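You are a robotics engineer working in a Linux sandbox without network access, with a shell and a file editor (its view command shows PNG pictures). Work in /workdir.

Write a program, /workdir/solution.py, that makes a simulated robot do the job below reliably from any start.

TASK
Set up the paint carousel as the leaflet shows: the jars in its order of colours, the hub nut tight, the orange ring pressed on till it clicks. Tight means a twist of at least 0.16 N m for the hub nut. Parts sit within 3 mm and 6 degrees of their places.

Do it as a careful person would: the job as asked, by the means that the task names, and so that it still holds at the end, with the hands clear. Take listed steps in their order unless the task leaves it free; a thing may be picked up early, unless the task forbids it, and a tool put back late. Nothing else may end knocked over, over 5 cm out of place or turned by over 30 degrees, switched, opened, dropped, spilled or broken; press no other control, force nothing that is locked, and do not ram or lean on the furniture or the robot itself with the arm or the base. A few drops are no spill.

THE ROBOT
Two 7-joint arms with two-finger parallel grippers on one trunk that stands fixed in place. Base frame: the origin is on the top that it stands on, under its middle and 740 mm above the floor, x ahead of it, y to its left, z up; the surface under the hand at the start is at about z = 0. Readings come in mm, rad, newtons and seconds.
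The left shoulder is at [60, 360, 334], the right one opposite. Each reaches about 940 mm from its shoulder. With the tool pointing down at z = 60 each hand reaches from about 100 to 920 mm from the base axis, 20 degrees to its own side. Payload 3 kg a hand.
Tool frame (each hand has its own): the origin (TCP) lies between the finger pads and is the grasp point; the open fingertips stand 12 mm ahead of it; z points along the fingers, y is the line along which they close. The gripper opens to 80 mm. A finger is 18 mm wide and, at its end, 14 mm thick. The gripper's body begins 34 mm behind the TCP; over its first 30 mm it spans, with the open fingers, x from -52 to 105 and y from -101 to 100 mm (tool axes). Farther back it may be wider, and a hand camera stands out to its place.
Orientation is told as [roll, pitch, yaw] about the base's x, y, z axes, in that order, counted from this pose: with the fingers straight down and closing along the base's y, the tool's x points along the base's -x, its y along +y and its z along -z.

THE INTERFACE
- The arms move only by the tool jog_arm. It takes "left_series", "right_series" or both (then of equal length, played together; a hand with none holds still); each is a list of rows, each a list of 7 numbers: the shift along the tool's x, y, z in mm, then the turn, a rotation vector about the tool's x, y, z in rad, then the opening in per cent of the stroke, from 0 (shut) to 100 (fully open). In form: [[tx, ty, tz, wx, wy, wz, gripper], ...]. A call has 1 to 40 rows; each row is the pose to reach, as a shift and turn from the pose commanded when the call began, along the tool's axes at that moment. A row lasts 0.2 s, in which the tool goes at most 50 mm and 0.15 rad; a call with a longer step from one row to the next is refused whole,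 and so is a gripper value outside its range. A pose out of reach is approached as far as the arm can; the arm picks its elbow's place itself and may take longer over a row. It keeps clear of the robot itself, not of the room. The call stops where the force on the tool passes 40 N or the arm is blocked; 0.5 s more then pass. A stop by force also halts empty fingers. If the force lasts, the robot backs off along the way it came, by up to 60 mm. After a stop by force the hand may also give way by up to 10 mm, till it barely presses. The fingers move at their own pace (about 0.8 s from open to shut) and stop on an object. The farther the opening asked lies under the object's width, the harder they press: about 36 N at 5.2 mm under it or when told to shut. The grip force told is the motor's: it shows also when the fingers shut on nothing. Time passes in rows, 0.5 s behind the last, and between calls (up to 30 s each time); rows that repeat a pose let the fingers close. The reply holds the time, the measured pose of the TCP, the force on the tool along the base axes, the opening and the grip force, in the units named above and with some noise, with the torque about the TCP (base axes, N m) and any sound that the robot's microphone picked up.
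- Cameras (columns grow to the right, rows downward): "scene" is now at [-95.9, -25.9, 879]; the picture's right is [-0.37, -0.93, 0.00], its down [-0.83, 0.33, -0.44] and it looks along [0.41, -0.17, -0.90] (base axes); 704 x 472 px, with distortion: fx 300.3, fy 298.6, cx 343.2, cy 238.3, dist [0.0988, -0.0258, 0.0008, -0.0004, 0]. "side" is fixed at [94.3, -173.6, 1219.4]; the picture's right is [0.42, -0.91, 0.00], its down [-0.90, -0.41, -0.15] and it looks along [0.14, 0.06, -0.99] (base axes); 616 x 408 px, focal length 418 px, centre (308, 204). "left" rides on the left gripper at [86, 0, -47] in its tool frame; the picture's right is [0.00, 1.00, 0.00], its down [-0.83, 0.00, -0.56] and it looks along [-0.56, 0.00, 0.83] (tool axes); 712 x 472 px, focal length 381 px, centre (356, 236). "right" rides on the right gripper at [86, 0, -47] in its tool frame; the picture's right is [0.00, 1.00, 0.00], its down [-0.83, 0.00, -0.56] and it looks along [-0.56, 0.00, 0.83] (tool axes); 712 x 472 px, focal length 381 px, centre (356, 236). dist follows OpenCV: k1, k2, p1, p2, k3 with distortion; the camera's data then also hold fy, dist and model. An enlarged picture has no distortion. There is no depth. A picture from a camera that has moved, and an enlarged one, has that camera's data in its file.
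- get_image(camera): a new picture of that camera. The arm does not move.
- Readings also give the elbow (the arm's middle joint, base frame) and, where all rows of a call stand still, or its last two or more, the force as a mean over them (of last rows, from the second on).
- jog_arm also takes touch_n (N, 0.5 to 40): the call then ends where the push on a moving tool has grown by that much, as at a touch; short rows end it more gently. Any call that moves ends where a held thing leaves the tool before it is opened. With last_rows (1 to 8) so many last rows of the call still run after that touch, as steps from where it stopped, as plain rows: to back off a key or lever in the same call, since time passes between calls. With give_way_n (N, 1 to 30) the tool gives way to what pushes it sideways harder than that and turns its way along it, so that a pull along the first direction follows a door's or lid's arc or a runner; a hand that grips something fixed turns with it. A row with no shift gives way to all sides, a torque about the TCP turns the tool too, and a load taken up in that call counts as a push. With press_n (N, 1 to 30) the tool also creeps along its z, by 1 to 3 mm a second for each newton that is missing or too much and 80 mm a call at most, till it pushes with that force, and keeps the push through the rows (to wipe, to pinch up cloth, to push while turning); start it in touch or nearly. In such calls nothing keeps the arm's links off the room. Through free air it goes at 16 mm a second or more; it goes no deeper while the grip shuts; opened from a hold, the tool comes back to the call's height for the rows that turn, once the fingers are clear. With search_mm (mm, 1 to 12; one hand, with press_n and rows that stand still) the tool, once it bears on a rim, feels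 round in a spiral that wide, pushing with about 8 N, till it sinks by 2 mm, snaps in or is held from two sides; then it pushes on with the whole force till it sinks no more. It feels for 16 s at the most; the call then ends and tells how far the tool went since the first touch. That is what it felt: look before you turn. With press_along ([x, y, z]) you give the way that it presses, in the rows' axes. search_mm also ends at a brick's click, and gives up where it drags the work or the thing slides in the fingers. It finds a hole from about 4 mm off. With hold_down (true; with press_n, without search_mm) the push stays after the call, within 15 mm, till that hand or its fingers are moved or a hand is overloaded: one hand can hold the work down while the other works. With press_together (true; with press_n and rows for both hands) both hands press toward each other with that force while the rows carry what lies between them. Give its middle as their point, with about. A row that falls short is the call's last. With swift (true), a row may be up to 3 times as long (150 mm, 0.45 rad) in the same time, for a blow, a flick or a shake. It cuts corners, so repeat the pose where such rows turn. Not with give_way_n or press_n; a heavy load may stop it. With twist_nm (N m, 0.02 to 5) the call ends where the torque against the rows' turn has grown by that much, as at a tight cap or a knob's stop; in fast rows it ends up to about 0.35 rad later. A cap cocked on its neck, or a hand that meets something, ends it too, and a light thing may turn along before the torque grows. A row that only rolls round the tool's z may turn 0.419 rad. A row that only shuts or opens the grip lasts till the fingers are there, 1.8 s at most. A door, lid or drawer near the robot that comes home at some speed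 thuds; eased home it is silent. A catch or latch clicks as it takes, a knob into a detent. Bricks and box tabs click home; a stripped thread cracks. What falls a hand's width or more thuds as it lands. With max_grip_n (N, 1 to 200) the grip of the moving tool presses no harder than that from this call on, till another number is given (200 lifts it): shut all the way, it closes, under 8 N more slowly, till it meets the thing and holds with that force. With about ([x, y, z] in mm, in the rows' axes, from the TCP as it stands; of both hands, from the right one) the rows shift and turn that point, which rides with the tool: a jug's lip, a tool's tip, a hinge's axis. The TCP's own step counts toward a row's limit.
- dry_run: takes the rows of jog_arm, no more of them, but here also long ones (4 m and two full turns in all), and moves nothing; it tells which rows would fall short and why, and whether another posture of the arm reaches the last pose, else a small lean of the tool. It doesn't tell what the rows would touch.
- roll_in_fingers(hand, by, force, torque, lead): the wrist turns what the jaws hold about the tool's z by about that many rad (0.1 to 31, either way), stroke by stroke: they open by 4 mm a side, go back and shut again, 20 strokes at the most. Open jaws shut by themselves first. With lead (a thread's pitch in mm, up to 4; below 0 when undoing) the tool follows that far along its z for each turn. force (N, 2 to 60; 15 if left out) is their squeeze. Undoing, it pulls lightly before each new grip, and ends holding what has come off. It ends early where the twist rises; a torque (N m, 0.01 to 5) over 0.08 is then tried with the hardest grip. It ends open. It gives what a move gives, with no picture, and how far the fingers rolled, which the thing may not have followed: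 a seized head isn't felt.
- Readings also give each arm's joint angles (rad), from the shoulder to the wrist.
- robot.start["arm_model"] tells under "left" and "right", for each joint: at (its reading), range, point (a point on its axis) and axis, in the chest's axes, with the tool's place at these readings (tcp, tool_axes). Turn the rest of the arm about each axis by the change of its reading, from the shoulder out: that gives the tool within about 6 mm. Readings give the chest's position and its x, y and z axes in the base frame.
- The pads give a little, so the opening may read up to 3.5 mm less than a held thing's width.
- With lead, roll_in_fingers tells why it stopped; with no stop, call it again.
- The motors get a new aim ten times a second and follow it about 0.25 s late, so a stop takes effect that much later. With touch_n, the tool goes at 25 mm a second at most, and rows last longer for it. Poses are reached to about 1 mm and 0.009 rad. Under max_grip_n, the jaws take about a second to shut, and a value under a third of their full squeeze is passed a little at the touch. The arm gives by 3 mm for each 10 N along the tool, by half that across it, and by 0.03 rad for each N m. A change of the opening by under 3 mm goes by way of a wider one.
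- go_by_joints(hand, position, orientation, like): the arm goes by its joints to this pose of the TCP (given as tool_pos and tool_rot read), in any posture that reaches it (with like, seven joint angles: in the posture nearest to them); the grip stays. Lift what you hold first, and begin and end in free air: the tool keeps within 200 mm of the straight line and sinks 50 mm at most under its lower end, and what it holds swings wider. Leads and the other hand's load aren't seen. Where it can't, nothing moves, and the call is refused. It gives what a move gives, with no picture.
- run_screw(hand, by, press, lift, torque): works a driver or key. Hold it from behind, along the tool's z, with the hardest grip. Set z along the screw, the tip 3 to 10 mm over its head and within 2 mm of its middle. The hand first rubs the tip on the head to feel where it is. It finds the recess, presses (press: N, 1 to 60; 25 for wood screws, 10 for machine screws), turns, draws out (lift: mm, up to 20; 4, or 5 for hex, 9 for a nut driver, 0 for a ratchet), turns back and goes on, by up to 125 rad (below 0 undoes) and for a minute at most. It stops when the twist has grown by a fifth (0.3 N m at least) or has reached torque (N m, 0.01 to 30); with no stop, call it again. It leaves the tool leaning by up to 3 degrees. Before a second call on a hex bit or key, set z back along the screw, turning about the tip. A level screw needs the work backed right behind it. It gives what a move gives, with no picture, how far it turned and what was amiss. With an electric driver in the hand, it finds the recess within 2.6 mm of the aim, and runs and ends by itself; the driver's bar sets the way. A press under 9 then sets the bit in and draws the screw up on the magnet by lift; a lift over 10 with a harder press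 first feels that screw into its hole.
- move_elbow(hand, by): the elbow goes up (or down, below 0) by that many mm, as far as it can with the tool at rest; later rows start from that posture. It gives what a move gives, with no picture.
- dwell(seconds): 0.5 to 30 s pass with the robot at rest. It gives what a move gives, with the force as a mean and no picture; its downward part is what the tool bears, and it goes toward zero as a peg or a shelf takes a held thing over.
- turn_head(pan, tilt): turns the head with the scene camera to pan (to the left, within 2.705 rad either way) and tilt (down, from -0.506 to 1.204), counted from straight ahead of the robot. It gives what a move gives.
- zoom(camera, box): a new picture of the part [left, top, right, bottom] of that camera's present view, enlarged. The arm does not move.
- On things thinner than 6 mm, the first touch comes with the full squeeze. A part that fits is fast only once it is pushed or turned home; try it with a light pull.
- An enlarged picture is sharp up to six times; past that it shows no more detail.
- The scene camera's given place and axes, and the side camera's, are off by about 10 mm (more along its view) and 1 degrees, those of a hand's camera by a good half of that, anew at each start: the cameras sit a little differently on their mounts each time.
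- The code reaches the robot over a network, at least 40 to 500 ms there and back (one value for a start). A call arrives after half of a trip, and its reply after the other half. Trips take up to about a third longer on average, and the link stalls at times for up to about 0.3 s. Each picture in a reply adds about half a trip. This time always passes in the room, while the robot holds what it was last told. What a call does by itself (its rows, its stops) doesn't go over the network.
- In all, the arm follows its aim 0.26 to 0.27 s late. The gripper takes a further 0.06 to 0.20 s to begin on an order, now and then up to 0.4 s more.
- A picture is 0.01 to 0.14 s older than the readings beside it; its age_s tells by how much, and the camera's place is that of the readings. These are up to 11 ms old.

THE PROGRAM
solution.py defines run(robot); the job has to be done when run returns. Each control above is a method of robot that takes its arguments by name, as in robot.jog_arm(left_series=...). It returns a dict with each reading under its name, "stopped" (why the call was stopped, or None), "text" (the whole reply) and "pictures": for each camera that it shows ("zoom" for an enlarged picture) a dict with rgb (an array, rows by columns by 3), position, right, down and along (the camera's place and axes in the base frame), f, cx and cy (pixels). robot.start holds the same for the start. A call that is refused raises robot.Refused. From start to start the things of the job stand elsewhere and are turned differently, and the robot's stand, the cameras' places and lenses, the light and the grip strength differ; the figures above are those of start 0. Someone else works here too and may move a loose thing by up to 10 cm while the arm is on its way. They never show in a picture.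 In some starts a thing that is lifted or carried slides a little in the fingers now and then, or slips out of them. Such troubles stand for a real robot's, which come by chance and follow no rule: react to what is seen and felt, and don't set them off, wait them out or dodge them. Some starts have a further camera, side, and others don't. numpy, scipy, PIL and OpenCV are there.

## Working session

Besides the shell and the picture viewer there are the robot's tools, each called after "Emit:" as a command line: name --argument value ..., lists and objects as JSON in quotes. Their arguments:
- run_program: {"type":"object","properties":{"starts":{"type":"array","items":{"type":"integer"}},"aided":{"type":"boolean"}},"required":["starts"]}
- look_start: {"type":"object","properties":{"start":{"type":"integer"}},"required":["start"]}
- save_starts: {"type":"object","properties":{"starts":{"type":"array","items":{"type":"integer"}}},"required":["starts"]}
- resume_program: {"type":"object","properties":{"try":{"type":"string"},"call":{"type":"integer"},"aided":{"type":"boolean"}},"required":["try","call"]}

Start 0 reads:
clock: 0.0
left_tool_pos: [562.0, 203.6, 345.9]
left_tool_rot: [0.0, 0.0, 0.0]
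left_contact_force: [-0.4, 1.6, -0.3]
left_moment: [0.0, -0.02, -0.02]
left_opening: 79.8
left_grip_force: 0.0
left_joint angles: [0.218, -0.075, 0.082, 2.121, 0.007, 1.096, 0.297]
left_elbow: [115.3, 341.6, 656.1]
right_tool_pos: [473.6, -221.8, 376.8]
right_tool_rot: [0.0, 0.0, 0.0]
right_contact_force: [0.4, 0.4, 0.2]
right_moment: [0.0, 0.03, 0.0]
right_opening: 80.0
right_grip_force: 0.2
right_joint angles: [0.12, -0.377, 0.183, 2.342, 0.073, 1.171, 0.262]
right_elbow: [17.5, -349.4, 658.9]
chest position: [-0.1, 0.1, 333.9]
chest axes: [[1.0, 0.0, 0.0], [0.0, 1.0, 0.0], [0.0, 0.0, 1.0]]
head pan, tilt: [-0.384, 1.11]
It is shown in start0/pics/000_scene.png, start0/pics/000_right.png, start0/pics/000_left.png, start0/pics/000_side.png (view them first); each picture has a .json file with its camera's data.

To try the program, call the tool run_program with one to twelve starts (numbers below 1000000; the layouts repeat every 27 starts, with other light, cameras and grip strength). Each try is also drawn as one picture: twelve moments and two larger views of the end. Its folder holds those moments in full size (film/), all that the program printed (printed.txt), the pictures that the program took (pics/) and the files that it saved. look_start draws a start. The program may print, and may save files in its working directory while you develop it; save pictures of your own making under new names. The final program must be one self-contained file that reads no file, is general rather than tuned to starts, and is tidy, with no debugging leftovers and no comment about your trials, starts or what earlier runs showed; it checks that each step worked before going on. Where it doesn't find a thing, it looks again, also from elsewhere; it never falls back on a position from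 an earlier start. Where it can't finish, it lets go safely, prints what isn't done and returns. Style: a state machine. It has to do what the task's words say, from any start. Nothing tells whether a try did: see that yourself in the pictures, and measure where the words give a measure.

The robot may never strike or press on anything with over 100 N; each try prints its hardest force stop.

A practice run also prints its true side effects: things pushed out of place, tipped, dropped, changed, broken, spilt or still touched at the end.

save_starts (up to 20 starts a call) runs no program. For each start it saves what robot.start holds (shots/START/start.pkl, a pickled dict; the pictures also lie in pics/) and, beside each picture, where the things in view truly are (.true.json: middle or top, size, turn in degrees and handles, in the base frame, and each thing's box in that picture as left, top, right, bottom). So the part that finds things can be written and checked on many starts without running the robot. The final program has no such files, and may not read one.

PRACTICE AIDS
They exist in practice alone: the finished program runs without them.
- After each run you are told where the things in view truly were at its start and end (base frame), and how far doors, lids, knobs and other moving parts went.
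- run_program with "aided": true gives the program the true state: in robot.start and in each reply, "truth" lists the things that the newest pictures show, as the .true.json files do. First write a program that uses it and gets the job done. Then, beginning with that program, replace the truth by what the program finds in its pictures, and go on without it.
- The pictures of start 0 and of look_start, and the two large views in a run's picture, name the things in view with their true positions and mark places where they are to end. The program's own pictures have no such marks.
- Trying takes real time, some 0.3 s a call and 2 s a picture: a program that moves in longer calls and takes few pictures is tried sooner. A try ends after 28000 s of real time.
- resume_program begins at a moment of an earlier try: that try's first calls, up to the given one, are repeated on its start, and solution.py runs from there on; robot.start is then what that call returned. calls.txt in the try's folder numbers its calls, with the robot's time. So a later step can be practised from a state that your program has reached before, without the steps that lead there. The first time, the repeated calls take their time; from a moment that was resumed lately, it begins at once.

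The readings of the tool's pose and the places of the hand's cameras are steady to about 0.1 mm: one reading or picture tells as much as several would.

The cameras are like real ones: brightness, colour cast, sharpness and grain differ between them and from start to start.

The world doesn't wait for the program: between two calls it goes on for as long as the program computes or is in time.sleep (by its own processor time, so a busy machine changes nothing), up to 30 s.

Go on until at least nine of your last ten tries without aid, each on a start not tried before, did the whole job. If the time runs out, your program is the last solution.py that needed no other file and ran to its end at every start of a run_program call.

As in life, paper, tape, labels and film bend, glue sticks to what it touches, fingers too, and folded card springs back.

```bash
cd /workdir; ls -laR . | head -50; for f in start0/pics/*.json; do echo $f; cat $f; echo; done; nproc; free -g; python3 -c "import cv2, scipy, numpy; print(cv2.__version__, scipy.__version__, numpy.__version__)"
```

```text
.:
total 16
drwxr-xr-x  4 agent agent 4096 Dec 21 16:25 .
drwxr-xr-x 22 root  root  4096 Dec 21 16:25 ..
drwxr-xr-x  2 agent agent 4096 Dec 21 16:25 pics
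drwxr-xr-x  3 agent agent 4096 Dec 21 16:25 start0

./pics:
total 8
drwxr-xr-x 2 agent agent 4096 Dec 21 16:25 .
drwxr-xr-x 4 agent agent 4096 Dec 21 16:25 ..

./start0:
total 12
drwxr-xr-x 3 agent agent 4096 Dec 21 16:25 .
drwxr-xr-x 4 agent agent 4096 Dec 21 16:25 ..
drwxr-xr-x 2 agent agent 4096 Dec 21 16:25 pics

./start0/pics:
total 1664
drwxr-xr-x 2 agent agent   4096 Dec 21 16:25 .
drwxr-xr-x 3 agent agent   4096 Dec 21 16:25 ..
-rw-r--r-- 1 agent agent    194 Jan  1  1970 000_left.json
-rw-r--r-- 1 agent agent 370973 Jan  1  1970 000_left.png
-rw-r--r-- 1 agent agent    191 Jan  1  1970 000_right.json
-rw-r--r-- 1 agent agent 430104 Jan  1  1970 000_right.png
-rw-r--r-- 1 agent agent    274 Jan  1  1970 000_scene.json
-rw-r--r-- 1 agent agent 454891 Jan  1  1970 000_scene.png
-rw-r--r-- 1 agent agent    195 Jan  1  1970 000_side.json
-rw-r--r-- 1 agent agent 411740 Jan  1  1970 000_side.png
start0/pics/000_left.json
{"position": [477.3, 203.1, 393.1], "right": [0.0007, 1.0, -0.0002], "down": [0.8267, -0.0005, 0.5627], "along": [0.5627, -0.0006, -0.8267], "f": 381.0, "cx": 356.0, "cy": 236.0, "age_s": 0.114}
start0/pics/000_right.json
{"position": [388.0, -222.1, 424.2], "right": [0.0006, 1.0, 0.0], "down": [0.8268, -0.0005, 0.5626], "along": [0.5626, -0.0003, -0.8268], "f": 381.0, "cx": 356.0, "cy": 236.0, "age_s": 0.109}
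start0/pics/000_scene.json
{"position": [-95.9, -25.9, 879.0], "right": [-0.374, -0.9274, 0.0], "down": [-0.8306, 0.3349, -0.4449], "along": [0.4126, -0.1664, -0.8956], "f": 300.3, "cx": 343.2, "cy": 238.3, "fy": 298.6, "dist": [0.0988, -0.0258, 0.0008, -0.0004, 0], "model": "radial", "age_s": 0.118}
start0/pics/000_side.json
{"position": [94.3, -173.6, 1219.4], "right": [0.4183, -0.9083, 0.0], "down": [-0.898, -0.4136, -0.1504], "along": [0.1366, 0.0629, -0.9886], "f": 417.5, "cx": 308.0, "cy": 204.0, "age_s": 0.138}
2
               total        used        free      shared  buff/cache   available
Mem:               3           0           3           0           0           3
Swap:              0           0           0
4.12.0 1.16.1 2.3.5
```

View /workdir/start0/pics/000_scene.png

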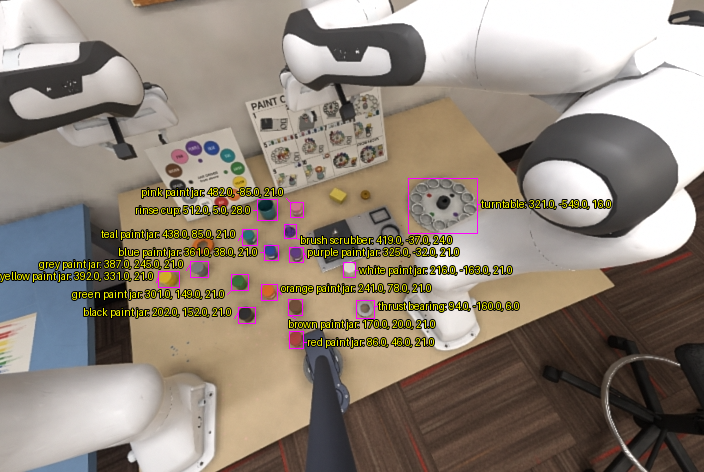

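View /workdir/start0/pics/000_right.png

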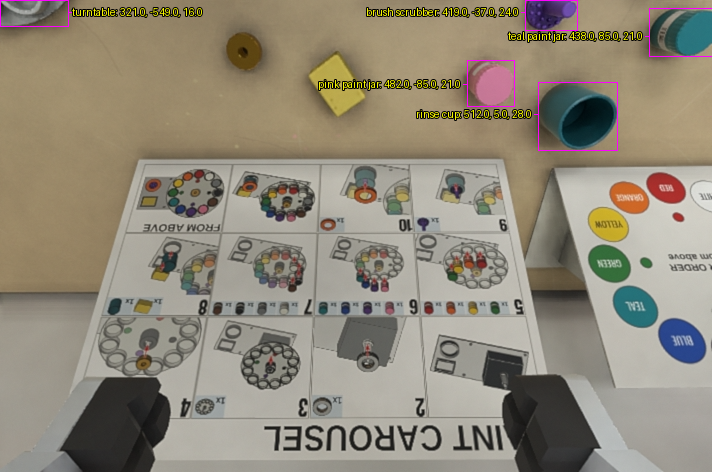

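View /workdir/start0/pics/000_left.png

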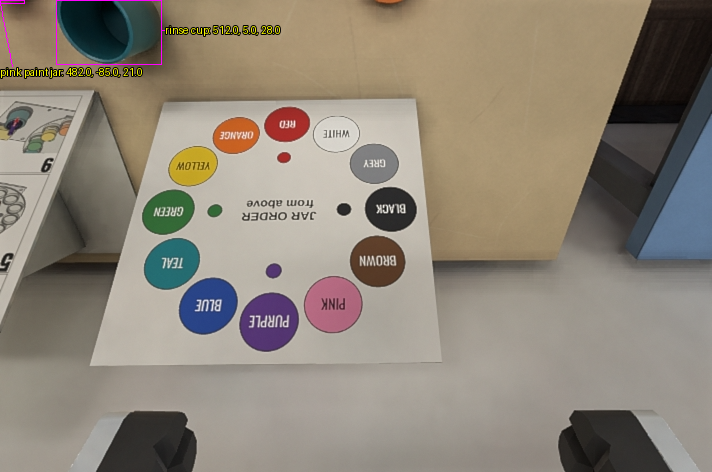

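View /workdir/start0/pics/000_side.png

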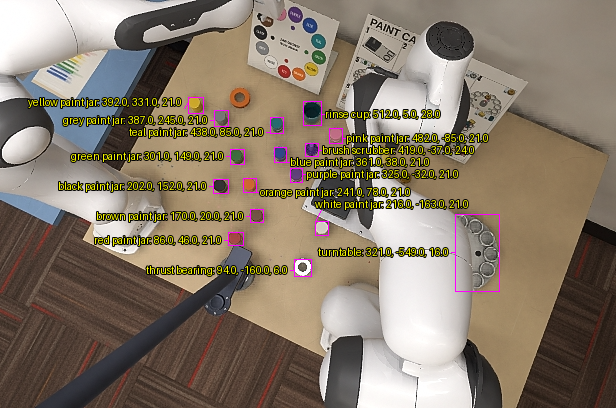

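Emit:
save_starts --starts '[0,1,2,3,4,5,6,7,8,9,10,11,12,13]'

```text
shots/0: start.pkl, pics/000_scene.true.json, pics/000_right.true.json, pics/000_left.true.json, pics/000_side.true.json
shots/1: start.pkl, pics/000_scene.true.json, pics/000_right.true.json, pics/000_left.true.json, pics/000_side.true.json
shots/2: start.pkl, pics/000_scene.true.json, pics/000_right.true.json, pics/000_left.true.json, pics/000_side.true.json
shots/3: start.pkl, pics/000_scene.true.json, pics/000_right.true.json, pics/000_left.true.json, pics/000_side.true.json
shots/4: start.pkl, pics/000_scene.true.json, pics/000_right.true.json, pics/000_left.true.json, pics/000_side.true.json
shots/5: start.pkl, pics/000_scene.true.json, pics/000_right.true.json, pics/000_left.true.json, pics/000_side.true.json
shots/6: start.pkl, pics/000_scene.true.json, pics/000_right.true.json, pics/000_left.true.json, pics/000_side.true.json
shots/7: start.pkl, pics/000_scene.true.json, pics/000_right.true.json, pics/000_left.true.json, pics/000_side.true.json
shots/8: start.pkl, pics/000_scene.true.json, pics/000_right.true.json, pics/000_left.true.json, pics/000_side.true.json
shots/9: start.pkl, pics/000_scene.true.json, pics/000_right.true.json, pics/000_left.true.json, pics/000_side.true.json
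shots/10: start.pkl, pics/000_scene.true.json, pics/000_right.true.json, pics/000_left.true.json, pics/000_side.true.json
shots/11: start.pkl, pics/000_scene.true.json, pics/000_right.true.json, pics/000_left.true.json, pics/000_side.true.json
shots/12: start.pkl, pics/000_scene.true.json, pics/000_right.true.json, pics/000_left.true.json, pics/000_side.true.json
shots/13: start.pkl, pics/000_scene.true.json, pics/000_right.true.json, pics/000_left.true.json, pics/000_side.true.json
```

```bash
cd /workdir; cat > solution.py <<'EOF'
import numpy as np, pickle
from PIL import Image
def run(robot):
    s=robot.start
    for k,v in s.items():
        if k!='pictures': print(k, ':', v)
    for box in ([70,150,310,310],[300,150,540,310],[70,290,310,450],[300,290,540,450]):
        r=robot.zoom(camera='right', box=box)
        print(r['text'])
        print({k:(v if k!='rgb' else v.shape) for k,v in r['pictures']['zoom'].items()})
    r=robot.zoom(camera='scene', box=[240,80,400,200])
    r=robot.zoom(camera='scene', box=[290,170,490,290])
    print(r.keys())
EOF
```

```text
(no output)
```

Emit:
run_program --starts '[0]' --aided true

```text
start 0: the program ran to its end; ended at 2 s after 6 calls; force stops 0; side effects: none; picture: runs/002_start0/film.png
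truly, at the start (base frame, mm): thrust bearing middle [94.0, -160.0, 6.0], turned 36.0 degrees; turntable middle [321.0, -549.0, 16.0], turned 112.0 degrees; red paint jar middle [86.0, 46.0, 21.0], turned 6.0 degrees; orange paint jar middle [241.0, 78.0, 21.0], turned -119.0 degrees; yellow paint jar middle [392.0, 331.0, 21.0], turned 142.0 degrees; green paint jar middle [301.0, 149.0, 21.0], turned 138.0 degrees; teal paint jar middle [438.0, 85.0, 21.0], turned 11.0 degrees; blue paint jar middle [361.0, 38.0, 21.0], turned -153.0 degrees; purple paint jar middle [325.0, -32.0, 21.0], turned -44.0 degrees; pink paint jar middle [482.0, -85.0, 21.0], turned -102.0 degrees; brown paint jar middle [170.0, 20.0, 21.0], turned 125.0 degrees; black paint jar middle [202.0, 152.0, 21.0], turned 160.0 degrees; grey paint jar middle [387.0, 245.0, 21.0], turned 169.0 degrees; white paint jar middle [216.0, -163.0, 21.0], turned 16.0 degrees; rinse cup middle [512.0, 5.0, 28.0], turned -110.0 degrees; brush scrubber middle [419.0, -37.0, 24.0], turned 84.0 degrees
truly, at the end (base frame, mm): thrust bearing middle [94.0, -160.0, 6.0], turned 36.0 degrees; turntable middle [321.0, -549.0, 16.0], turned 112.0 degrees; red paint jar middle [86.0, 46.0, 21.0], turned 6.0 degrees; orange paint jar middle [241.0, 78.0, 21.0], turned -119.0 degrees; yellow paint jar middle [392.0, 331.0, 21.0], turned 142.0 degrees; green paint jar middle [301.0, 149.0, 21.0], turned 138.0 degrees; teal paint jar middle [438.0, 85.0, 21.0], turned 11.0 degrees; blue paint jar middle [361.0, 38.0, 21.0], turned -153.0 degrees; purple paint jar middle [325.0, -32.0, 21.0], turned -44.0 degrees; pink paint jar middle [482.0, -85.0, 21.0], turned -102.0 degrees; brown paint jar middle [170.0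, 20.0, 21.0], turned 125.0 degrees; black paint jar middle [202.0, 152.0, 21.0], turned 160.0 degrees; grey paint jar middle [387.0, 245.0, 21.0], turned 169.0 degrees; white paint jar middle [216.0, -163.0, 21.0], turned 16.0 degrees; rinse cup middle [512.0, 5.0, 28.0], turned -110.0 degrees; brush scrubber middle [419.0, -37.0, 24.0], turned 84.0 degrees
[562.2, 203.6, 112.0]], 'axis': [[0.0, 0.0, -1.0], [0.2171, 0.9762, 0.0], [0.0728, -0.0162, -0.9972], [0.2954, 0.9554, 0.0061], [-0.8503, 0.26, 0.4575], [0.2924, 0.9563, 0.0], [-0.0001, 0.0, 1.0]], 'slides': [False, False, False, False, False, False, False], 'tcp': [562.2, 203.6, 12.0], 'tool_axes': [[-1.0, 0.0, -0.0001], [0.0, 1.0, 0.0], [0.0001, 0.0, -1.0]]}, 'right': {'at': [0.11973, -0.37682, 0.18256, 2.34258, 0.07261, 1.17112, 0.26145], 'range': [[-2.86234, 2.86234], [-1.72788, 1.72788], [-2.86234, 2.86234], [0.10472, 3.03687], [-2.86234, 2.86234], [-0.57596, 3.12414], [-3.64774, 2.07694]], 'point': [[60.0, -360.0, 0.0], [60.0, -360.0, 0.0], [-55.5, -373.9, 293.9], [17.6, -350.0, 323.7], [388.7, -244.5, 250.1], [388.7, -244.5, 250.1], [473.7, -221.8, 143.1]], 'axis': [[0.0, 0.0, 1.0], [-0.1194, 0.9928, 0.0], [-0.3654, -0.044, 0.9298], [-0.285, 0.9562, -0.0668], [0.8899, 0.2381, -0.3892], [-0.2584, 0.966, 0.0], [-0.0001, 0.0, -1.0]], 'slides': [False, False, False, False, False, False, False], 'tcp': [473.7, -221.8, 43.1], 'tool_axes': [[-1.0, 0.0, 0.0001], [0.0, 1.0, 0.0], [-0.0001, 0.0, -1.0]]}}
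2.95 times; it has an f, cx and cy of its own
{'position': array([ 387.9, -222. ,  424.1]), 'right': array([ 8.e-04,  1.e+00, -1.e-04]), 'down': array([ 8.271e-01, -6.000e-04,  5.621e-01]), 'along': array([ 5.621e-01, -5.000e-04, -8.271e-01]), 'f': 1124.1, 'cx': 845.7, 'cy': 253.7, 'age_s': 0.112, 'rgb': (472, 712, 3)}
2.95 times; it has an f, cx and cy of its own
{'position': array([ 387.9, -222.1,  424.1]), 'right': array([ 7.e-04,  1.e+00, -1.e-04]), 'down': array([ 8.270e-01, -5.000e-04,  5.623e-01]), 'along': array([ 5.623e-01, -4.000e-04, -8.270e-01]), 'f': 1124.1, 'cx': 167.2, 'cy': 253.7, 'age_s': 0.134, 'rgb': (472, 712, 3)}
2.95 times; it has an f, cx and cy of its own
{'position': array([ 388. , -222.1,  424.2]), 'right': array([7.e-04, 1.e+00, 0.e+00]), 'down': array([ 8.269e-01, -5.000e-04,  5.625e-01]), 'along': array([ 5.625e-01, -4.000e-04, -8.269e-01]), 'f': 1124.1, 'cx': 845.7, 'cy': -159.3, 'age_s': 0.115, 'rgb': (472, 712, 3)}
2.95 times; it has an f, cx and cy of its own
{'position': array([ 388. , -222.1,  424.2]), 'right': array([7.e-04, 1.e+00, 0.e+00]), 'down': array([ 8.268e-01, -5.000e-04,  5.626e-01]), 'along': array([ 5.626e-01, -4.000e-04, -8.268e-01]), 'f': 1124.1, 'cx': 167.2, 'cy': -159.3, 'age_s': 0.114, 'rgb': (472, 712, 3)}
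dict_keys(['stopped', 'text', '3.58 times; it has an f, cx and cy of its own', 'truth', 'pictures'])
```

```bash
cd /workdir; ls -R runs/002_start0; cut -c1-3000 runs/002_start0/printed.txt | head -40; cat runs/002_start0/calls.txt; cat shots/0/pics/000_scene.true.json; ls shots/*/pics | head -40
```

```text
runs/002_start0:
calls.txt
film
film.png
pics
printed.txt
solution.py

runs/002_start0/film:
00_0s.png
01_0s.png
02_0s.png
03_0s.png
04_0s.png
05_0s.png
06_2s.png
07_2s.png
08_2s.png
09_2s.png
10_2s.png
11_2s.png

runs/002_start0/pics:
000_left.json
000_left.png
000_right.json
000_right.png
000_scene.json
000_scene.png
000_side.json
000_side.png
001_zoom.json
001_zoom.png
002_zoom.json
002_zoom.png
003_zoom.json
003_zoom.png
004_zoom.json
004_zoom.png
005_zoom.json
005_zoom.png
006_zoom.json
006_zoom.png
stopped : None
text : clock: 0.0
left_tool_pos: [562.0, 203.6, 345.9]
left_tool_rot: [0.0, 0.0, 0.0]
left_contact_force: [-0.4, 1.6, -0.3]
left_moment: [0.0, -0.02, -0.02]
left_opening: 79.8
left_grip_force: 0.0
left_joint angles: [0.218, -0.075, 0.082, 2.121, 0.007, 1.096, 0.297]
left_elbow: [115.3, 341.6, 656.1]
right_tool_pos: [473.6, -221.8, 376.8]
right_tool_rot: [0.0, 0.0, 0.0]
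right_contact_force: [0.4, 0.4, 0.2]
right_moment: [0.0, 0.03, 0.0]
right_opening: 80.0
right_grip_force: 0.2
right_joint angles: [0.12, -0.377, 0.183, 2.342, 0.073, 1.171, 0.262]
right_elbow: [17.5, -349.4, 658.9]
chest position: [-0.1, 0.1, 333.9]
chest axes: [[1.0, 0.0, 0.0], [0.0, 1.0, 0.0], [0.0, 0.0, 1.0]]
head pan, tilt: [-0.384, 1.11]
clock : 0.0
left_tool_pos : [562.0, 203.6, 345.9]
left_tool_rot : [0.0, 0.0, 0.0]
left_contact_force : [-0.4, 1.6, -0.3]
left_moment : [0.0, -0.02, -0.02]
left_opening : 79.8
left_grip_force : 0.0
left_joint angles : [0.218, -0.075, 0.082, 2.121, 0.007, 1.096, 0.297]
left_elbow : [115.3, 341.6, 656.1]
right_tool_pos : [473.6, -221.8, 376.8]
right_tool_rot : [0.0, 0.0, 0.0]
right_contact_force : [0.4, 0.4, 0.2]
right_moment : [0.0, 0.03, 0.0]
right_opening : 80.0
right_grip_force : 0.2
right_joint angles : [0.12, -0.377, 0.183, 2.342, 0.073, 1.171, 0.262]
right_elbow : [17.5, -349.4, 658.9]
chest position : [-0.1, 0.1, 333.9]
chest axes : [[1.0, 0.0, 0.0], [0.0, 1.0, 0.0], [0.0, 0.0, 1.0]]
1 0.2 s zoom
2 0.5 s zoom
3 0.8 s zoom
4 1.1 s zoom
5 1.4 s zoom
6 1.8 s zoom
{"time_s": 0.0, "things": [{"name": "thrust bearing", "centre": [94.0, -160.0, 6.0], "size": [48.0, 48.0, 12.0], "yaw": 36.0, "tilt": 0, "foot_top_z": [0.0, 12.0], "box": [356, 300, 374, 318]}, {"name": "turntable", "centre": [321.0, -549.0, 16.0], "size": [226.0, 226.0, 32.0], "yaw": 112.0, "tilt": 0, "foot_top_z": [0.0, 32.0], "box": [408, 178, 477, 233]}, {"name": "red paint jar", "centre": [86.0, 46.0, 21.0], "size": [36.0, 36.0, 42.0], "yaw": 6.0, "tilt": 0, "foot_top_z": [0.0, 42.0], "box": [289, 331, 303, 348]}, {"name": "orange paint jar", "centre": [241.0, 78.0, 21.0], "size": [36.0, 36.0, 42.0], "yaw": -119.0, "tilt": 0, "foot_top_z": [0.0, 42.0], "box": [261, 284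, 277, 300]}, {"name": "yellow paint jar", "centre": [392.0, 331.0, 21.0], "size": [36.0, 36.0, 42.0], "yaw": 142.0, "tilt": 0, "foot_top_z": [0.0, 42.0], "box": [158, 271, 179, 287]}, {"name": "green paint jar", "centre": [301.0, 149.0, 21.0], "size": [36.0, 36.0, 42.0], "yaw": 138.0, "tilt": 0, "foot_top_z": [0.0, 42.0], "box": [231, 274, 248, 290]}, {"name": "teal paint jar", "centre": [438.0, 85.0, 21.0], "size": [36.0, 36.0, 42.0], "yaw": 11.0, "tilt": 0, "foot_top_z": [0.0, 42.0], "box": [242, 229, 257, 245]}, {"name": "blue paint jar", "centre": [361.0, 38.0, 21.0], "size": [36.0, 36.0, 42.0], "yaw": -153.0, "tilt": 0, "foot_top_z": [0.0, 42.0], "box": [264, 245, 278, 260]}, {"name": "purple paint jar", "centre": [325.0, -32.0, 21.0], "size": [36.0, 36.0, 42.0], "yaw": -44.0, "tilt": 0, "foot_top_z": [0.0, 42.0], "box": [289, 247, 303, 262]}, {"name": "pink paint jar", "centre": [482.0, -85.0, 21.0], "size": [36.0, 36.0, 42.0], "yaw": -102.0, "tilt": 0, "foot_top_z": [0.0, 42.0], "box": [290, 202, 303, 217]}, {"name": "brown paint jar", "centre": [170.0, 20.0, 21.0], "size": [36.0, 36.0, 42.0], "yaw": 125.0, "tilt": 0, "foot_top_z": [0.0, 42.0], "box": [288, 299, 302, 315]}, {"name": "black paint jar", "centre": [202.0, 152.0, 21.0], "size": [36.0, 36.0, 42.0], "yaw": 160.0, "tilt": 0, "foot_top_z": [0.0, 42.0], "box": [238, 307, 255, 323]}, {"name": "grey paint jar", "centre": [387.0, 245.0, 21.0], "size": [36.0, 36.0, 42.0], "yaw": 169.0, "tilt": 0, "foot_top_z": [0.0, 42.0], "box": [190, 261, 208, 277]}, {"name": "white paint jar", "centre": [216.0, -163.0, 21.0], "size": [36.0, 36.0, 42.0], "yaw": 16.0, "tilt": 0, "foot_top_z": [0.0, 42.0], "box": [343, 262, 355, 277]}, {"name": "rinse cup", "centre": [512.0, 5.0, 28.0], "size": [54.0, 52.0, 56.0], "yaw": -110.0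, "tilt": 0, "foot_top_z": [0.0, 56.0], "box": [257, 199, 277, 220]}, {"name": "brush scrubber", "centre": [419.0, -37.0, 24.0], "size": [39.0, 39.0, 48.0], "yaw": 84.0, "tilt": 0, "foot_top_z": [0.0, 48.0], "box": [284, 224, 296, 238]}]}shots/0/pics:
000_left.json
000_left.png
000_left.true.json
000_right.json
000_right.png
000_right.true.json
000_scene.json
000_scene.png
000_scene.true.json
000_side.json
000_side.png
000_side.true.json

shots/1/pics:
000_left.json
000_left.png
000_left.true.json
000_right.json
000_right.png
000_right.true.json
000_scene.json
000_scene.png
000_scene.true.json
000_side.json
000_side.png
000_side.true.json

shots/10/pics:
000_left.json
000_left.png
000_left.true.json
000_right.json
000_right.png
000_right.true.json
000_scene.json
000_scene.png
000_scene.true.json
000_side.json
000_side.png
```

```bash
cd /workdir; mkdir -p v; python3 -c "
from PIL import Image
im=Image.new('RGB',(1424,944))
for i,p in enumerate([(0,0),(712,0),(0,472),(712,472)]):
    im.paste(Image.open(f'runs/002_start0/pics/00{i+1}_zoom.png'),p)
im.rotate(180).save('v/leaf.png')
"
```

```text
(no output)
```

View /workdir/v/leaf.png

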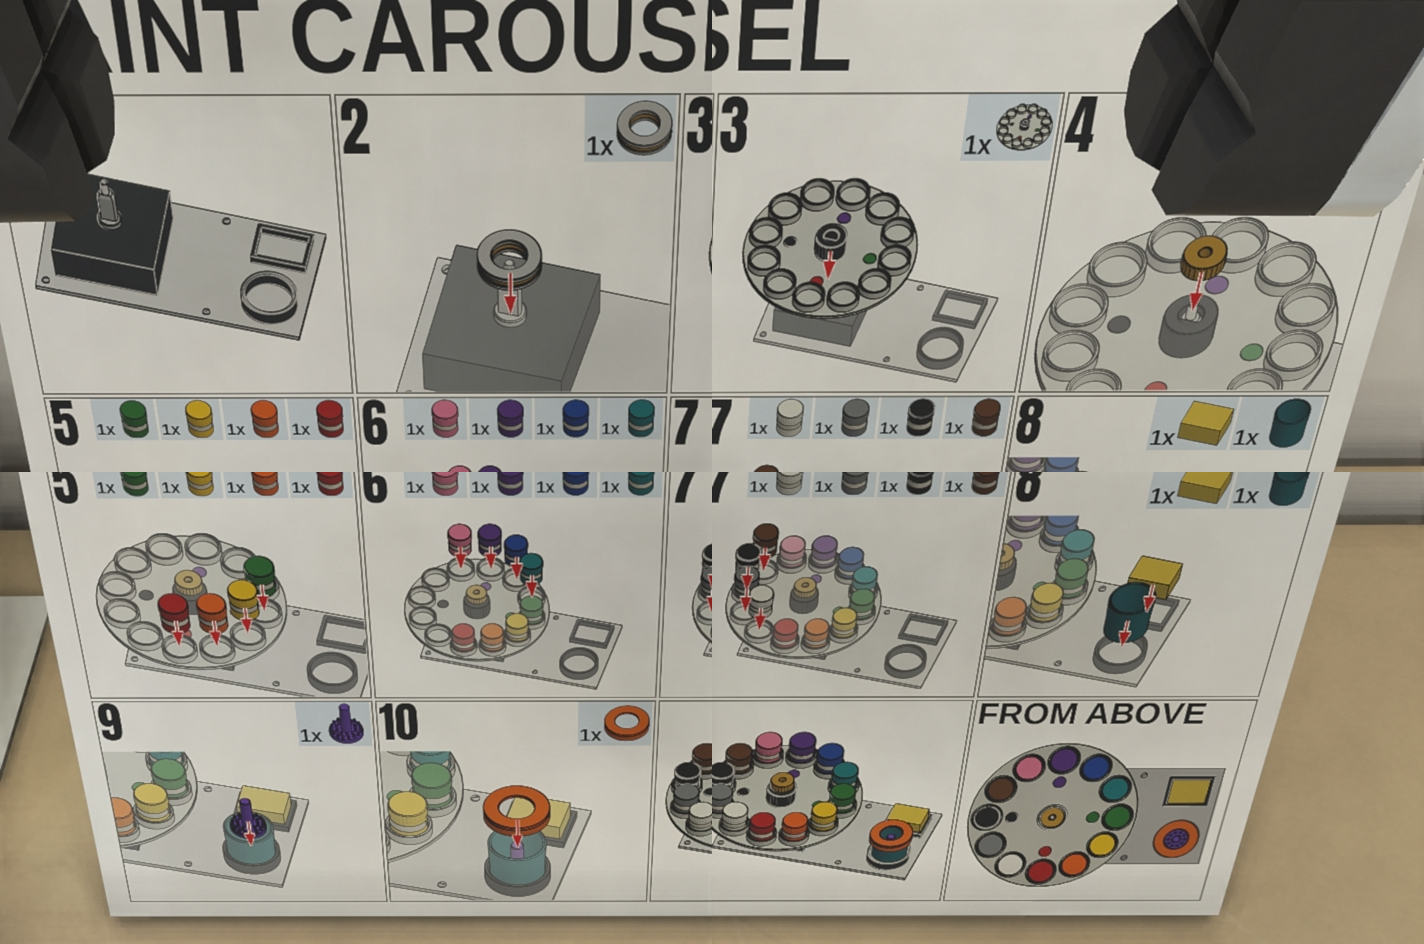

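View /workdir/runs/002_start0/pics/006_zoom.png

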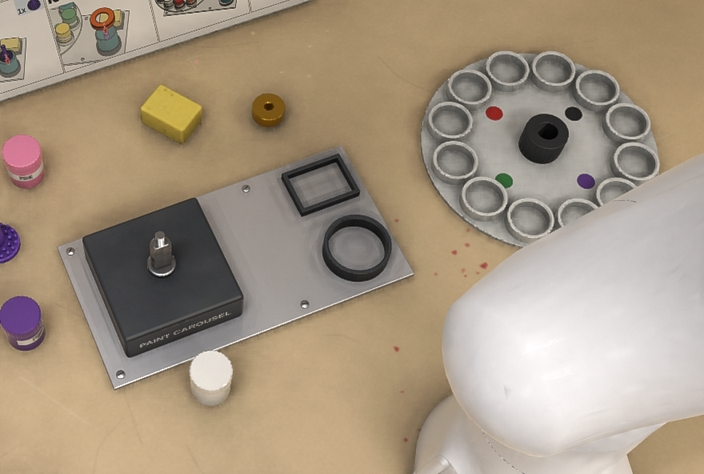

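View /workdir/runs/002_start0/film.png

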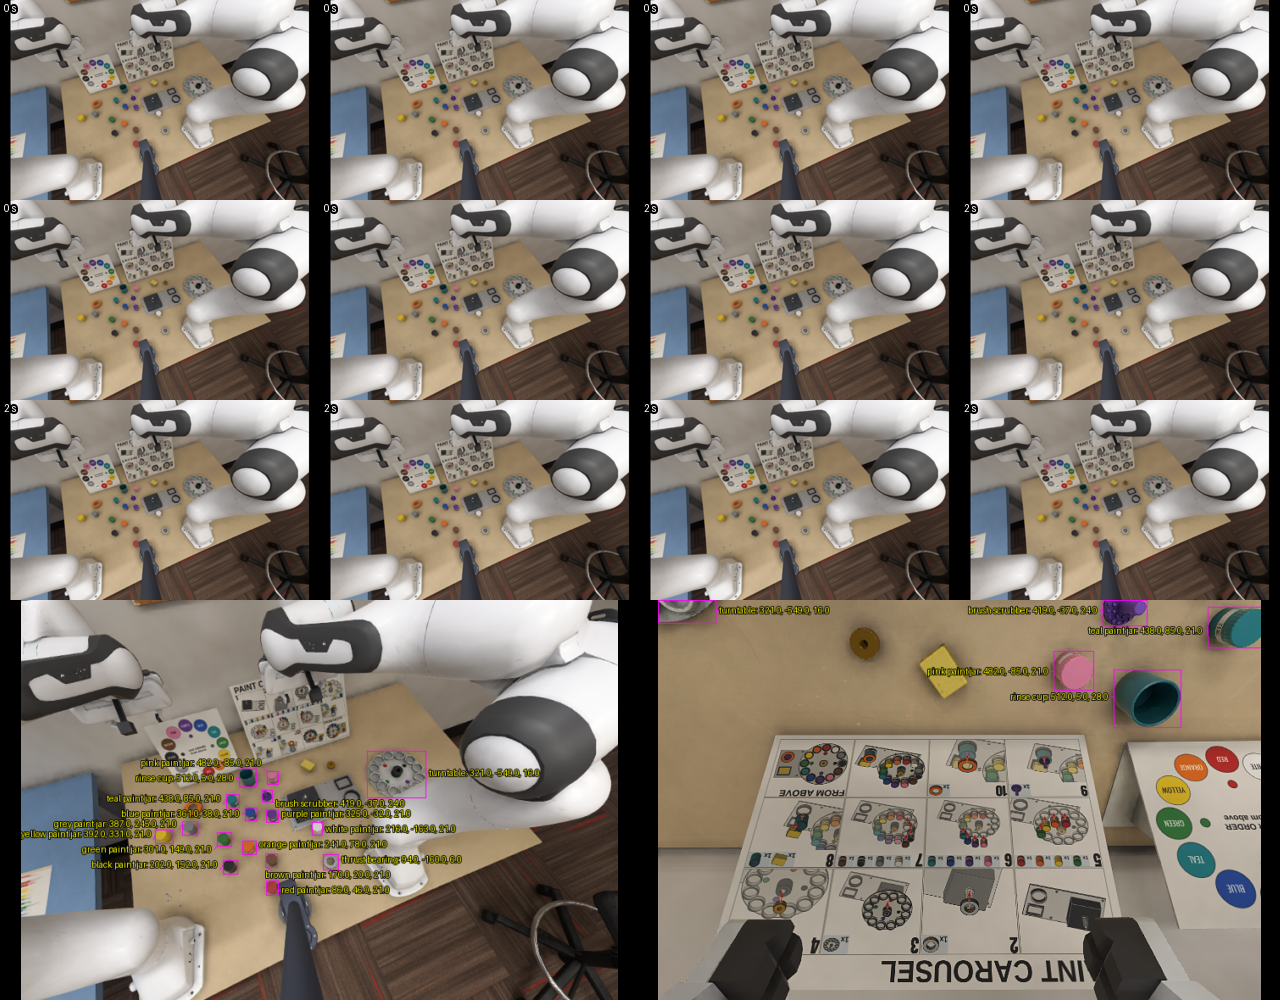

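```bash
cd /workdir; python3 -c "
from PIL import Image
for k,ss in enumerate([[1,2,3,4],[5,6,7,8],[9,10,11,12]]):
  im=Image.new('RGB',(1424,944))
  for s,p in zip(ss,[(0,0),(712,0),(0,472),(712,472)]):
    im.paste(Image.open(f'shots/{s}/pics/000_scene.png'),p)
  im.save(f'v/sc{k}.png')
"
python3 - <<'EOF'
import pickle,json,glob
for s in range(14):
    d=pickle.load(open(f'/workdir/shots/{s}/start.pkl','rb'))
    print(s,list(d['pictures']),d['left_tool_pos'],d['left_tool_rot'],d['right_tool_pos'],d['right_tool_rot'],d['head pan, tilt'],d['chest position'], d['arm_model']['left']['point'][0], d['pictures']['scene']['position'],d['pictures']['scene']['rgb'].shape, d['pictures']['left']['f'],d['pictures']['right']['f'])
    th={}
    for f in glob.glob(f'/workdir/shots/{s}/pics/*.true.json'):
        for t in json.load(open(f))['things']: th[t['name']]=t
    print('   ',{k.replace(' paint jar',''):(int(v['centre'][0]),int(v['centre'][1])) for k,v in th.items()})
    print('   ',{k:v['size'] for k,v in th.items() if 'jar' not in k})
EOF
```

```text
0 ['scene', 'right', 'left', 'side'] [562.0, 203.6, 345.9] [0.0, 0.0, 0.0] [473.6, -221.8, 376.8] [0.0, 0.0, 0.0] [-0.384, 1.11] [-0.1, 0.1, 333.9] [60.0, 360.0, 0.0] [-95.9 -25.9 879. ] (472, 704, 3) 381.0 381.0
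    {'thrust bearing': (94, -160), 'turntable': (321, -549), 'red': (86, 46), 'orange': (241, 78), 'yellow': (392, 331), 'green': (301, 149), 'teal': (438, 85), 'blue': (361, 38), 'purple': (325, -32), 'pink': (482, -85), 'brown': (170, 20), 'black': (202, 152), 'grey': (387, 245), 'white': (216, -163), 'rinse cup': (512, 5), 'brush scrubber': (419, -37)}
    {'thrust bearing': [48.0, 48.0, 12.0], 'turntable': [226.0, 226.0, 32.0], 'rinse cup': [54.0, 52.0, 56.0], 'brush scrubber': [39.0, 39.0, 48.0]}
1 ['scene', 'right', 'left', 'side'] [502.7, 200.3, 303.2] [0.0, 0.0, 0.0] [694.4, -359.9, 302.8] [0.0, 0.0, 0.0] [-0.307, 1.168] [-0.0, -0.1, 334.0] [60.0, 360.0, 0.0] [-98.7 -19.5 875.1] (472, 704, 3) 381.0 381.0
    {'thrust bearing': (430, 76), 'turntable': (286, -558), 'red': (334, 183), 'orange': (357, 92), 'yellow': (550, -75), 'green': (442, 153), 'teal': (250, 119), 'blue': (391, 5), 'purple': (449, 253), 'pink': (162, 85), 'brown': (512, 248), 'black': (252, -47), 'grey': (100, 183), 'white': (264, 20), 'rinse cup': (149, 261), 'brush scrubber': (273, 272)}
    {'thrust bearing': [48.0, 48.0, 12.0], 'turntable': [226.0, 226.0, 32.0], 'rinse cup': [54.0, 52.0, 56.0], 'brush scrubber': [39.0, 39.0, 48.0]}
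2 ['scene', 'right', 'left', 'side'] [529.9, 322.6, 302.9] [0.0, 0.0, 0.0] [694.2, -360.3, 302.8] [0.0, 0.0, 0.0] [-0.185, 1.152] [0.1, -0.1, 334.0] [60.0, 360.0, 0.0] [-95.5 -12.1 876.3] (472, 704, 3) 381.0 381.0
    {'thrust bearing': (146, -18), 'turntable': (325, -458), 'red': (333, 315), 'orange': (511, -171), 'yellow': (195, -120), 'green': (79, 97), 'teal': (361, 393), 'blue': (324, 165), 'purple': (533, 433), 'pink': (142, 266), 'brown': (536, 165), 'black': (444, 331), 'grey': (148, 62), 'white': (228, 242), 'rinse cup': (542, 64), 'brush scrubber': (393, 143)}
    {'thrust bearing': [48.0, 48.0, 12.0], 'turntable': [226.0, 226.0, 32.0], 'rinse cup': [54.0, 52.0, 56.0], 'brush scrubber': [39.0, 39.0, 48.0]}
3 ['scene', 'right', 'left', 'side'] [570.8, 92.3, 304.9] [0.0, 0.0, 0.0] [475.3, -251.2, 357.7] [0.0, 0.0, 0.0] [-0.314, 1.14] [-0.1, -0.1, 334.0] [60.0, 360.0, 0.0] [-96.6 -20.5 876.9] (472, 704, 3) 381.0 381.0
    {'thrust bearing': (145, -183), 'turntable': (298, -465), 'red': (180, 31), 'orange': (563, 131), 'yellow': (218, -234), 'green': (425, 182), 'teal': (273, 232), 'blue': (491, -202), 'purple': (487, 179), 'pink': (110, 1), 'brown': (374, 15), 'black': (326, 170), 'grey': (140, -63), 'white': (340, 282), 'rinse cup': (444, 95), 'brush scrubber': (532, -62)}
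    {'thrust bearing': [48.0, 48.0, 12.0], 'turntable': [226.0, 226.0, 32.0], 'rinse cup': [54.0, 52.0, 56.0], 'brush scrubber': [39.0, 39.0, 48.0]}
4 ['scene', 'right', 'left', 'side'] [299.9, 452.4, 346.1] [0.0, 0.0, 0.0] [655.3, 10.3, 310.5] [0.0, 0.0, -0.002] [0.037, 1.122] [0.0, -0.0, 334.2] [60.0, 360.0, 0.0] [-92.    2.5 878.1] (472, 704, 3) 381.0 381.0
    {'thrust bearing': (168, -116), 'turntable': (381, -368), 'red': (517, 146), 'orange': (228, 114), 'yellow': (65, 222), 'green': (481, 411), 'teal': (543, 577), 'blue': (345, 465), 'purple': (300, 281), 'pink': (407, 409), 'brown': (394, 232), 'black': (338, 344), 'grey': (568, 425), 'white': (644, 186), 'rinse cup': (492, -28), 'brush scrubber': (236, 443)}
    {'thrust bearing': [48.0, 48.0, 12.0], 'turntable': [226.0, 226.0, 32.0], 'rinse cup': [54.0, 52.0, 56.0], 'brush scrubber': [39.0, 39.0, 48.0]}
5 ['scene', 'right', 'left', 'side'] [657.3, 118.0, 373.9] [0.0, 0.0, 0.0] [469.2, -275.0, 334.8] [0.0, 0.0, -0.002] [-0.178, 1.138] [-0.0, 0.2, 334.2] [60.0, 360.0, 0.0] [-94.4 -11.8 877. ] (472, 704, 3) 381.0 381.0
    {'thrust bearing': (497, -296), 'turntable': (314, -517), 'red': (100, 102), 'orange': (393, 132), 'yellow': (247, -72), 'green': (524, -26), 'teal': (256, 98), 'blue': (587, 181), 'purple': (344, 234), 'pink': (270, 335), 'brown': (485, 244), 'black': (516, 178), 'grey': (496, -118), 'white': (175, 1), 'rinse cup': (397, 19), 'brush scrubber': (200, 174)}
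    {'thrust bearing': [48.0, 48.0, 12.0], 'turntable': [226.0, 226.0, 32.0], 'rinse cup': [54.0, 52.0, 56.0], 'brush scrubber': [39.0, 39.0, 48.0]}
6 ['scene', 'right', 'left', 'side'] [565.1, 368.8, 350.7] [0.0, 0.0, 0.0] [478.3, -81.1, 361.5] [0.0, 0.0, 0.0] [-0.356, 1.131] [0.0, -0.0, 333.9] [60.0, 360.0, 0.0] [-96.8 -23.5 877.5] (472, 704, 3) 381.0 381.0
    {'thrust bearing': (270, -246), 'turntable': (317, -495), 'red': (407, 303), 'orange': (255, -96), 'yellow': (244, 290), 'green': (287, 187), 'teal': (172, 225), 'blue': (232, 45), 'purple': (304, 112), 'pink': (497, -216), 'brown': (572, 115), 'black': (455, 129), 'grey': (527, 313), 'white': (117, 110), 'rinse cup': (334, 21), 'brush scrubber': (336, 368)}
    {'thrust bearing': [48.0, 48.0, 12.0], 'turntable': [226.0, 226.0, 32.0], 'rinse cup': [54.0, 52.0, 56.0], 'brush scrubber': [39.0, 39.0, 48.0]}
7 ['scene', 'right', 'left', 'side'] [612.8, 191.5, 389.3] [0.0, 0.0, 0.0] [527.8, -294.3, 281.7] [0.0, 0.0, 0.0] [-0.126, 1.117] [0.0, 0.2, 334.0] [60.0, 360.0, 0.0] [-92.   -8.6 878.6] (472, 704, 3) 381.0 381.0
    {'thrust bearing': (512, -139), 'turntable': (297, -441), 'red': (551, 371), 'orange': (408, 16), 'yellow': (118, 221), 'green': (529, 27), 'teal': (244, 333), 'blue': (194, 120), 'purple': (109, -140), 'pink': (407, 210), 'brown': (589, 79), 'black': (518, 255), 'grey': (334, 140), 'white': (509, -317), 'rinse cup': (478, 101), 'brush scrubber': (576, 205)}
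    {'thrust bearing': [48.0, 48.0, 12.0], 'turntable': [226.0, 226.0, 32.0], 'rinse cup': [54.0, 52.0, 56.0], 'brush scrubber': [39.0, 39.0, 48.0]}
8 ['scene', 'right', 'left', 'side'] [524.9, 295.9, 314.6] [0.0, 0.0, 0.0] [579.4, -203.4, 358.3] [0.0, 0.0, 0.0] [-0.307, 1.143] [-0.0, 0.1, 333.8] [60.0, 360.0, 0.0] [-96.8 -19.9 876.8] (472, 704, 3) 381.0 381.0
    {'thrust bearing': (41, -98), 'turntable': (283, -536), 'red': (427, -139), 'orange': (249, 298), 'yellow': (35, 223), 'green': (455, 143), 'teal': (288, 47), 'blue': (433, -43), 'purple': (31, 87), 'pink': (405, 74), 'brown': (259, 195), 'black': (149, 67), 'grey': (369, 185), 'white': (219, -2), 'rinse cup': (134, -154), 'brush scrubber': (482, 321)}
    {'thrust bearing': [48.0, 48.0, 12.0], 'turntable': [226.0, 226.0, 32.0], 'rinse cup': [54.0, 52.0, 56.0], 'brush scrubber': [39.0, 39.0, 48.0]}
9 ['scene', 'right', 'left', 'side'] [568.4, 308.3, 355.5] [0.0, 0.0, 0.0] [514.7, -184.1, 340.9] [0.0, 0.0, 0.0] [-0.178, 1.148] [-0.0, 0.0, 334.0] [60.0, 360.0, 0.0] [-95.2 -11.7 876.3] (472, 704, 3) 381.0 381.0
    {'thrust bearing': (496, -192), 'turntable': (368, -505), 'red': (84, 208), 'orange': (285, 154), 'yellow': (289, 74), 'green': (252, 302), 'teal': (355, 216), 'blue': (363, 60), 'purple': (181, 81), 'pink': (543, 244), 'brown': (357, 294), 'black': (476, 306), 'grey': (448, 52), 'white': (568, 72), 'rinse cup': (534, 372), 'brush scrubber': (182, 167)}
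    {'thrust bearing': [48.0, 48.0, 12.0], 'turntable': [226.0, 226.0, 32.0], 'rinse cup': [54.0, 52.0, 56.0], 'brush scrubber': [39.0, 39.0, 48.0]}
10 ['scene', 'right', 'left', 'side'] [542.9, 201.5, 319.1] [0.0, 0.0, 0.0] [477.7, -282.4, 350.7] [0.0, 0.0, 0.0] [-0.356, 1.194] [0.0, -0.0, 334.1] [60.0, 360.0, 0.0] [-102.   -21.5  873.5] (472, 704, 3) 381.0 381.0
    {'thrust bearing': (171, -214), 'turntable': (336, -563), 'red': (62, 233), 'orange': (172, -143), 'yellow': (421, -233), 'green': (319, -5), 'teal': (112, -133), 'blue': (528, -26), 'purple': (261, 202), 'pink': (57, -75), 'brown': (485, 202), 'black': (186, 117), 'grey': (489, 311), 'white': (171, -53), 'rinse cup': (373, 160), 'brush scrubber': (438, -129)}
    {'thrust bearing': [48.0, 48.0, 12.0], 'turntable': [226.0, 226.0, 32.0], 'rinse cup': [54.0, 52.0, 56.0], 'brush scrubber': [39.0, 39.0, 48.0]}
11 ['scene', 'right', 'left', 'side'] [397.5, 475.3, 390.8] [0.0, 0.0, 0.0] [552.9, 81.1, 367.3] [0.0, 0.0, 0.0] [0.22, 1.096] [-0.1, 0.1, 333.9] [60.0, 360.0, 0.0] [-91.5  15.4 879.9] (472, 704, 3) 381.0 381.0
    {'thrust bearing': (199, -20), 'turntable': (341, -262), 'red': (284, 318), 'orange': (595, 356), 'yellow': (207, 134), 'green': (460, 384), 'blue': (489, 240), 'purple': (417, 662), 'pink': (529, 309), 'brown': (389, 355), 'black': (252, 530), 'grey': (195, 259), 'white': (578, 661), 'rinse cup': (477, 9), 'brush scrubber': (343, 534), 'blotting block': (280, 449)}
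    {'thrust bearing': [48.0, 48.0, 12.0], 'turntable': [226.0, 226.0, 32.0], 'rinse cup': [54.0, 52.0, 56.0], 'brush scrubber': [39.0, 39.0, 48.0], 'blotting block': [50.0, 36.0, 26.0]}
12 ['scene', 'right', 'left', 'side'] [499.2, 246.0, 370.3] [0.0, 0.0, 0.0] [575.1, -243.2, 310.0] [0.0, 0.0, 0.0] [-0.241, 1.1] [0.0, 0.1, 333.9] [60.0, 360.0, 0.0] [-92.  -16.6 879.7] (472, 704, 3) 381.0 381.0
    {'thrust bearing': (523, -125), 'turntable': (357, -424), 'red': (320, 290), 'orange': (566, 28), 'yellow': (382, 101), 'green': (488, 378), 'teal': (476, 218), 'blue': (402, 331), 'purple': (330, 416), 'pink': (186, 235), 'brown': (261, 322), 'black': (236, 17), 'grey': (135, 45), 'white': (570, 143), 'rinse cup': (557, 284), 'brush scrubber': (364, 200)}
    {'thrust bearing': [48.0, 48.0, 12.0], 'turntable': [226.0, 226.0, 32.0], 'rinse cup': [54.0, 52.0, 56.0], 'brush scrubber': [39.0, 39.0, 48.0]}
13 ['scene', 'right', 'left', 'side'] [607.9, 314.1, 307.9] [0.0, 0.0, 0.0] [694.6, -360.0, 307.8] [0.0, 0.0, 0.0] [0.112, 1.141] [-0.1, 0.0, 334.1] [60.0, 360.0, 0.0] [-94.    7.4 876.8] (472, 704, 3) 381.0 381.0
    {'thrust bearing': (176, -67), 'turntable': (341, -301), 'red': (245, 412), 'yellow': (178, -2), 'green': (509, 193), 'teal': (72, 59), 'blue': (105, -62), 'purple': (316, 188), 'pink': (374, 332), 'brown': (467, 251), 'black': (292, 292), 'grey': (466, -62), 'white': (373, 265), 'rinse cup': (341, 532), 'brush scrubber': (206, 175), 'blotting block': (470, 29)}
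    {'thrust bearing': [48.0, 48.0, 12.0], 'turntable': [226.0, 226.0, 32.0], 'rinse cup': [54.0, 52.0, 56.0], 'brush scrubber': [39.0, 39.0, 48.0], 'blotting block': [50.0, 36.0, 26.0]}
```

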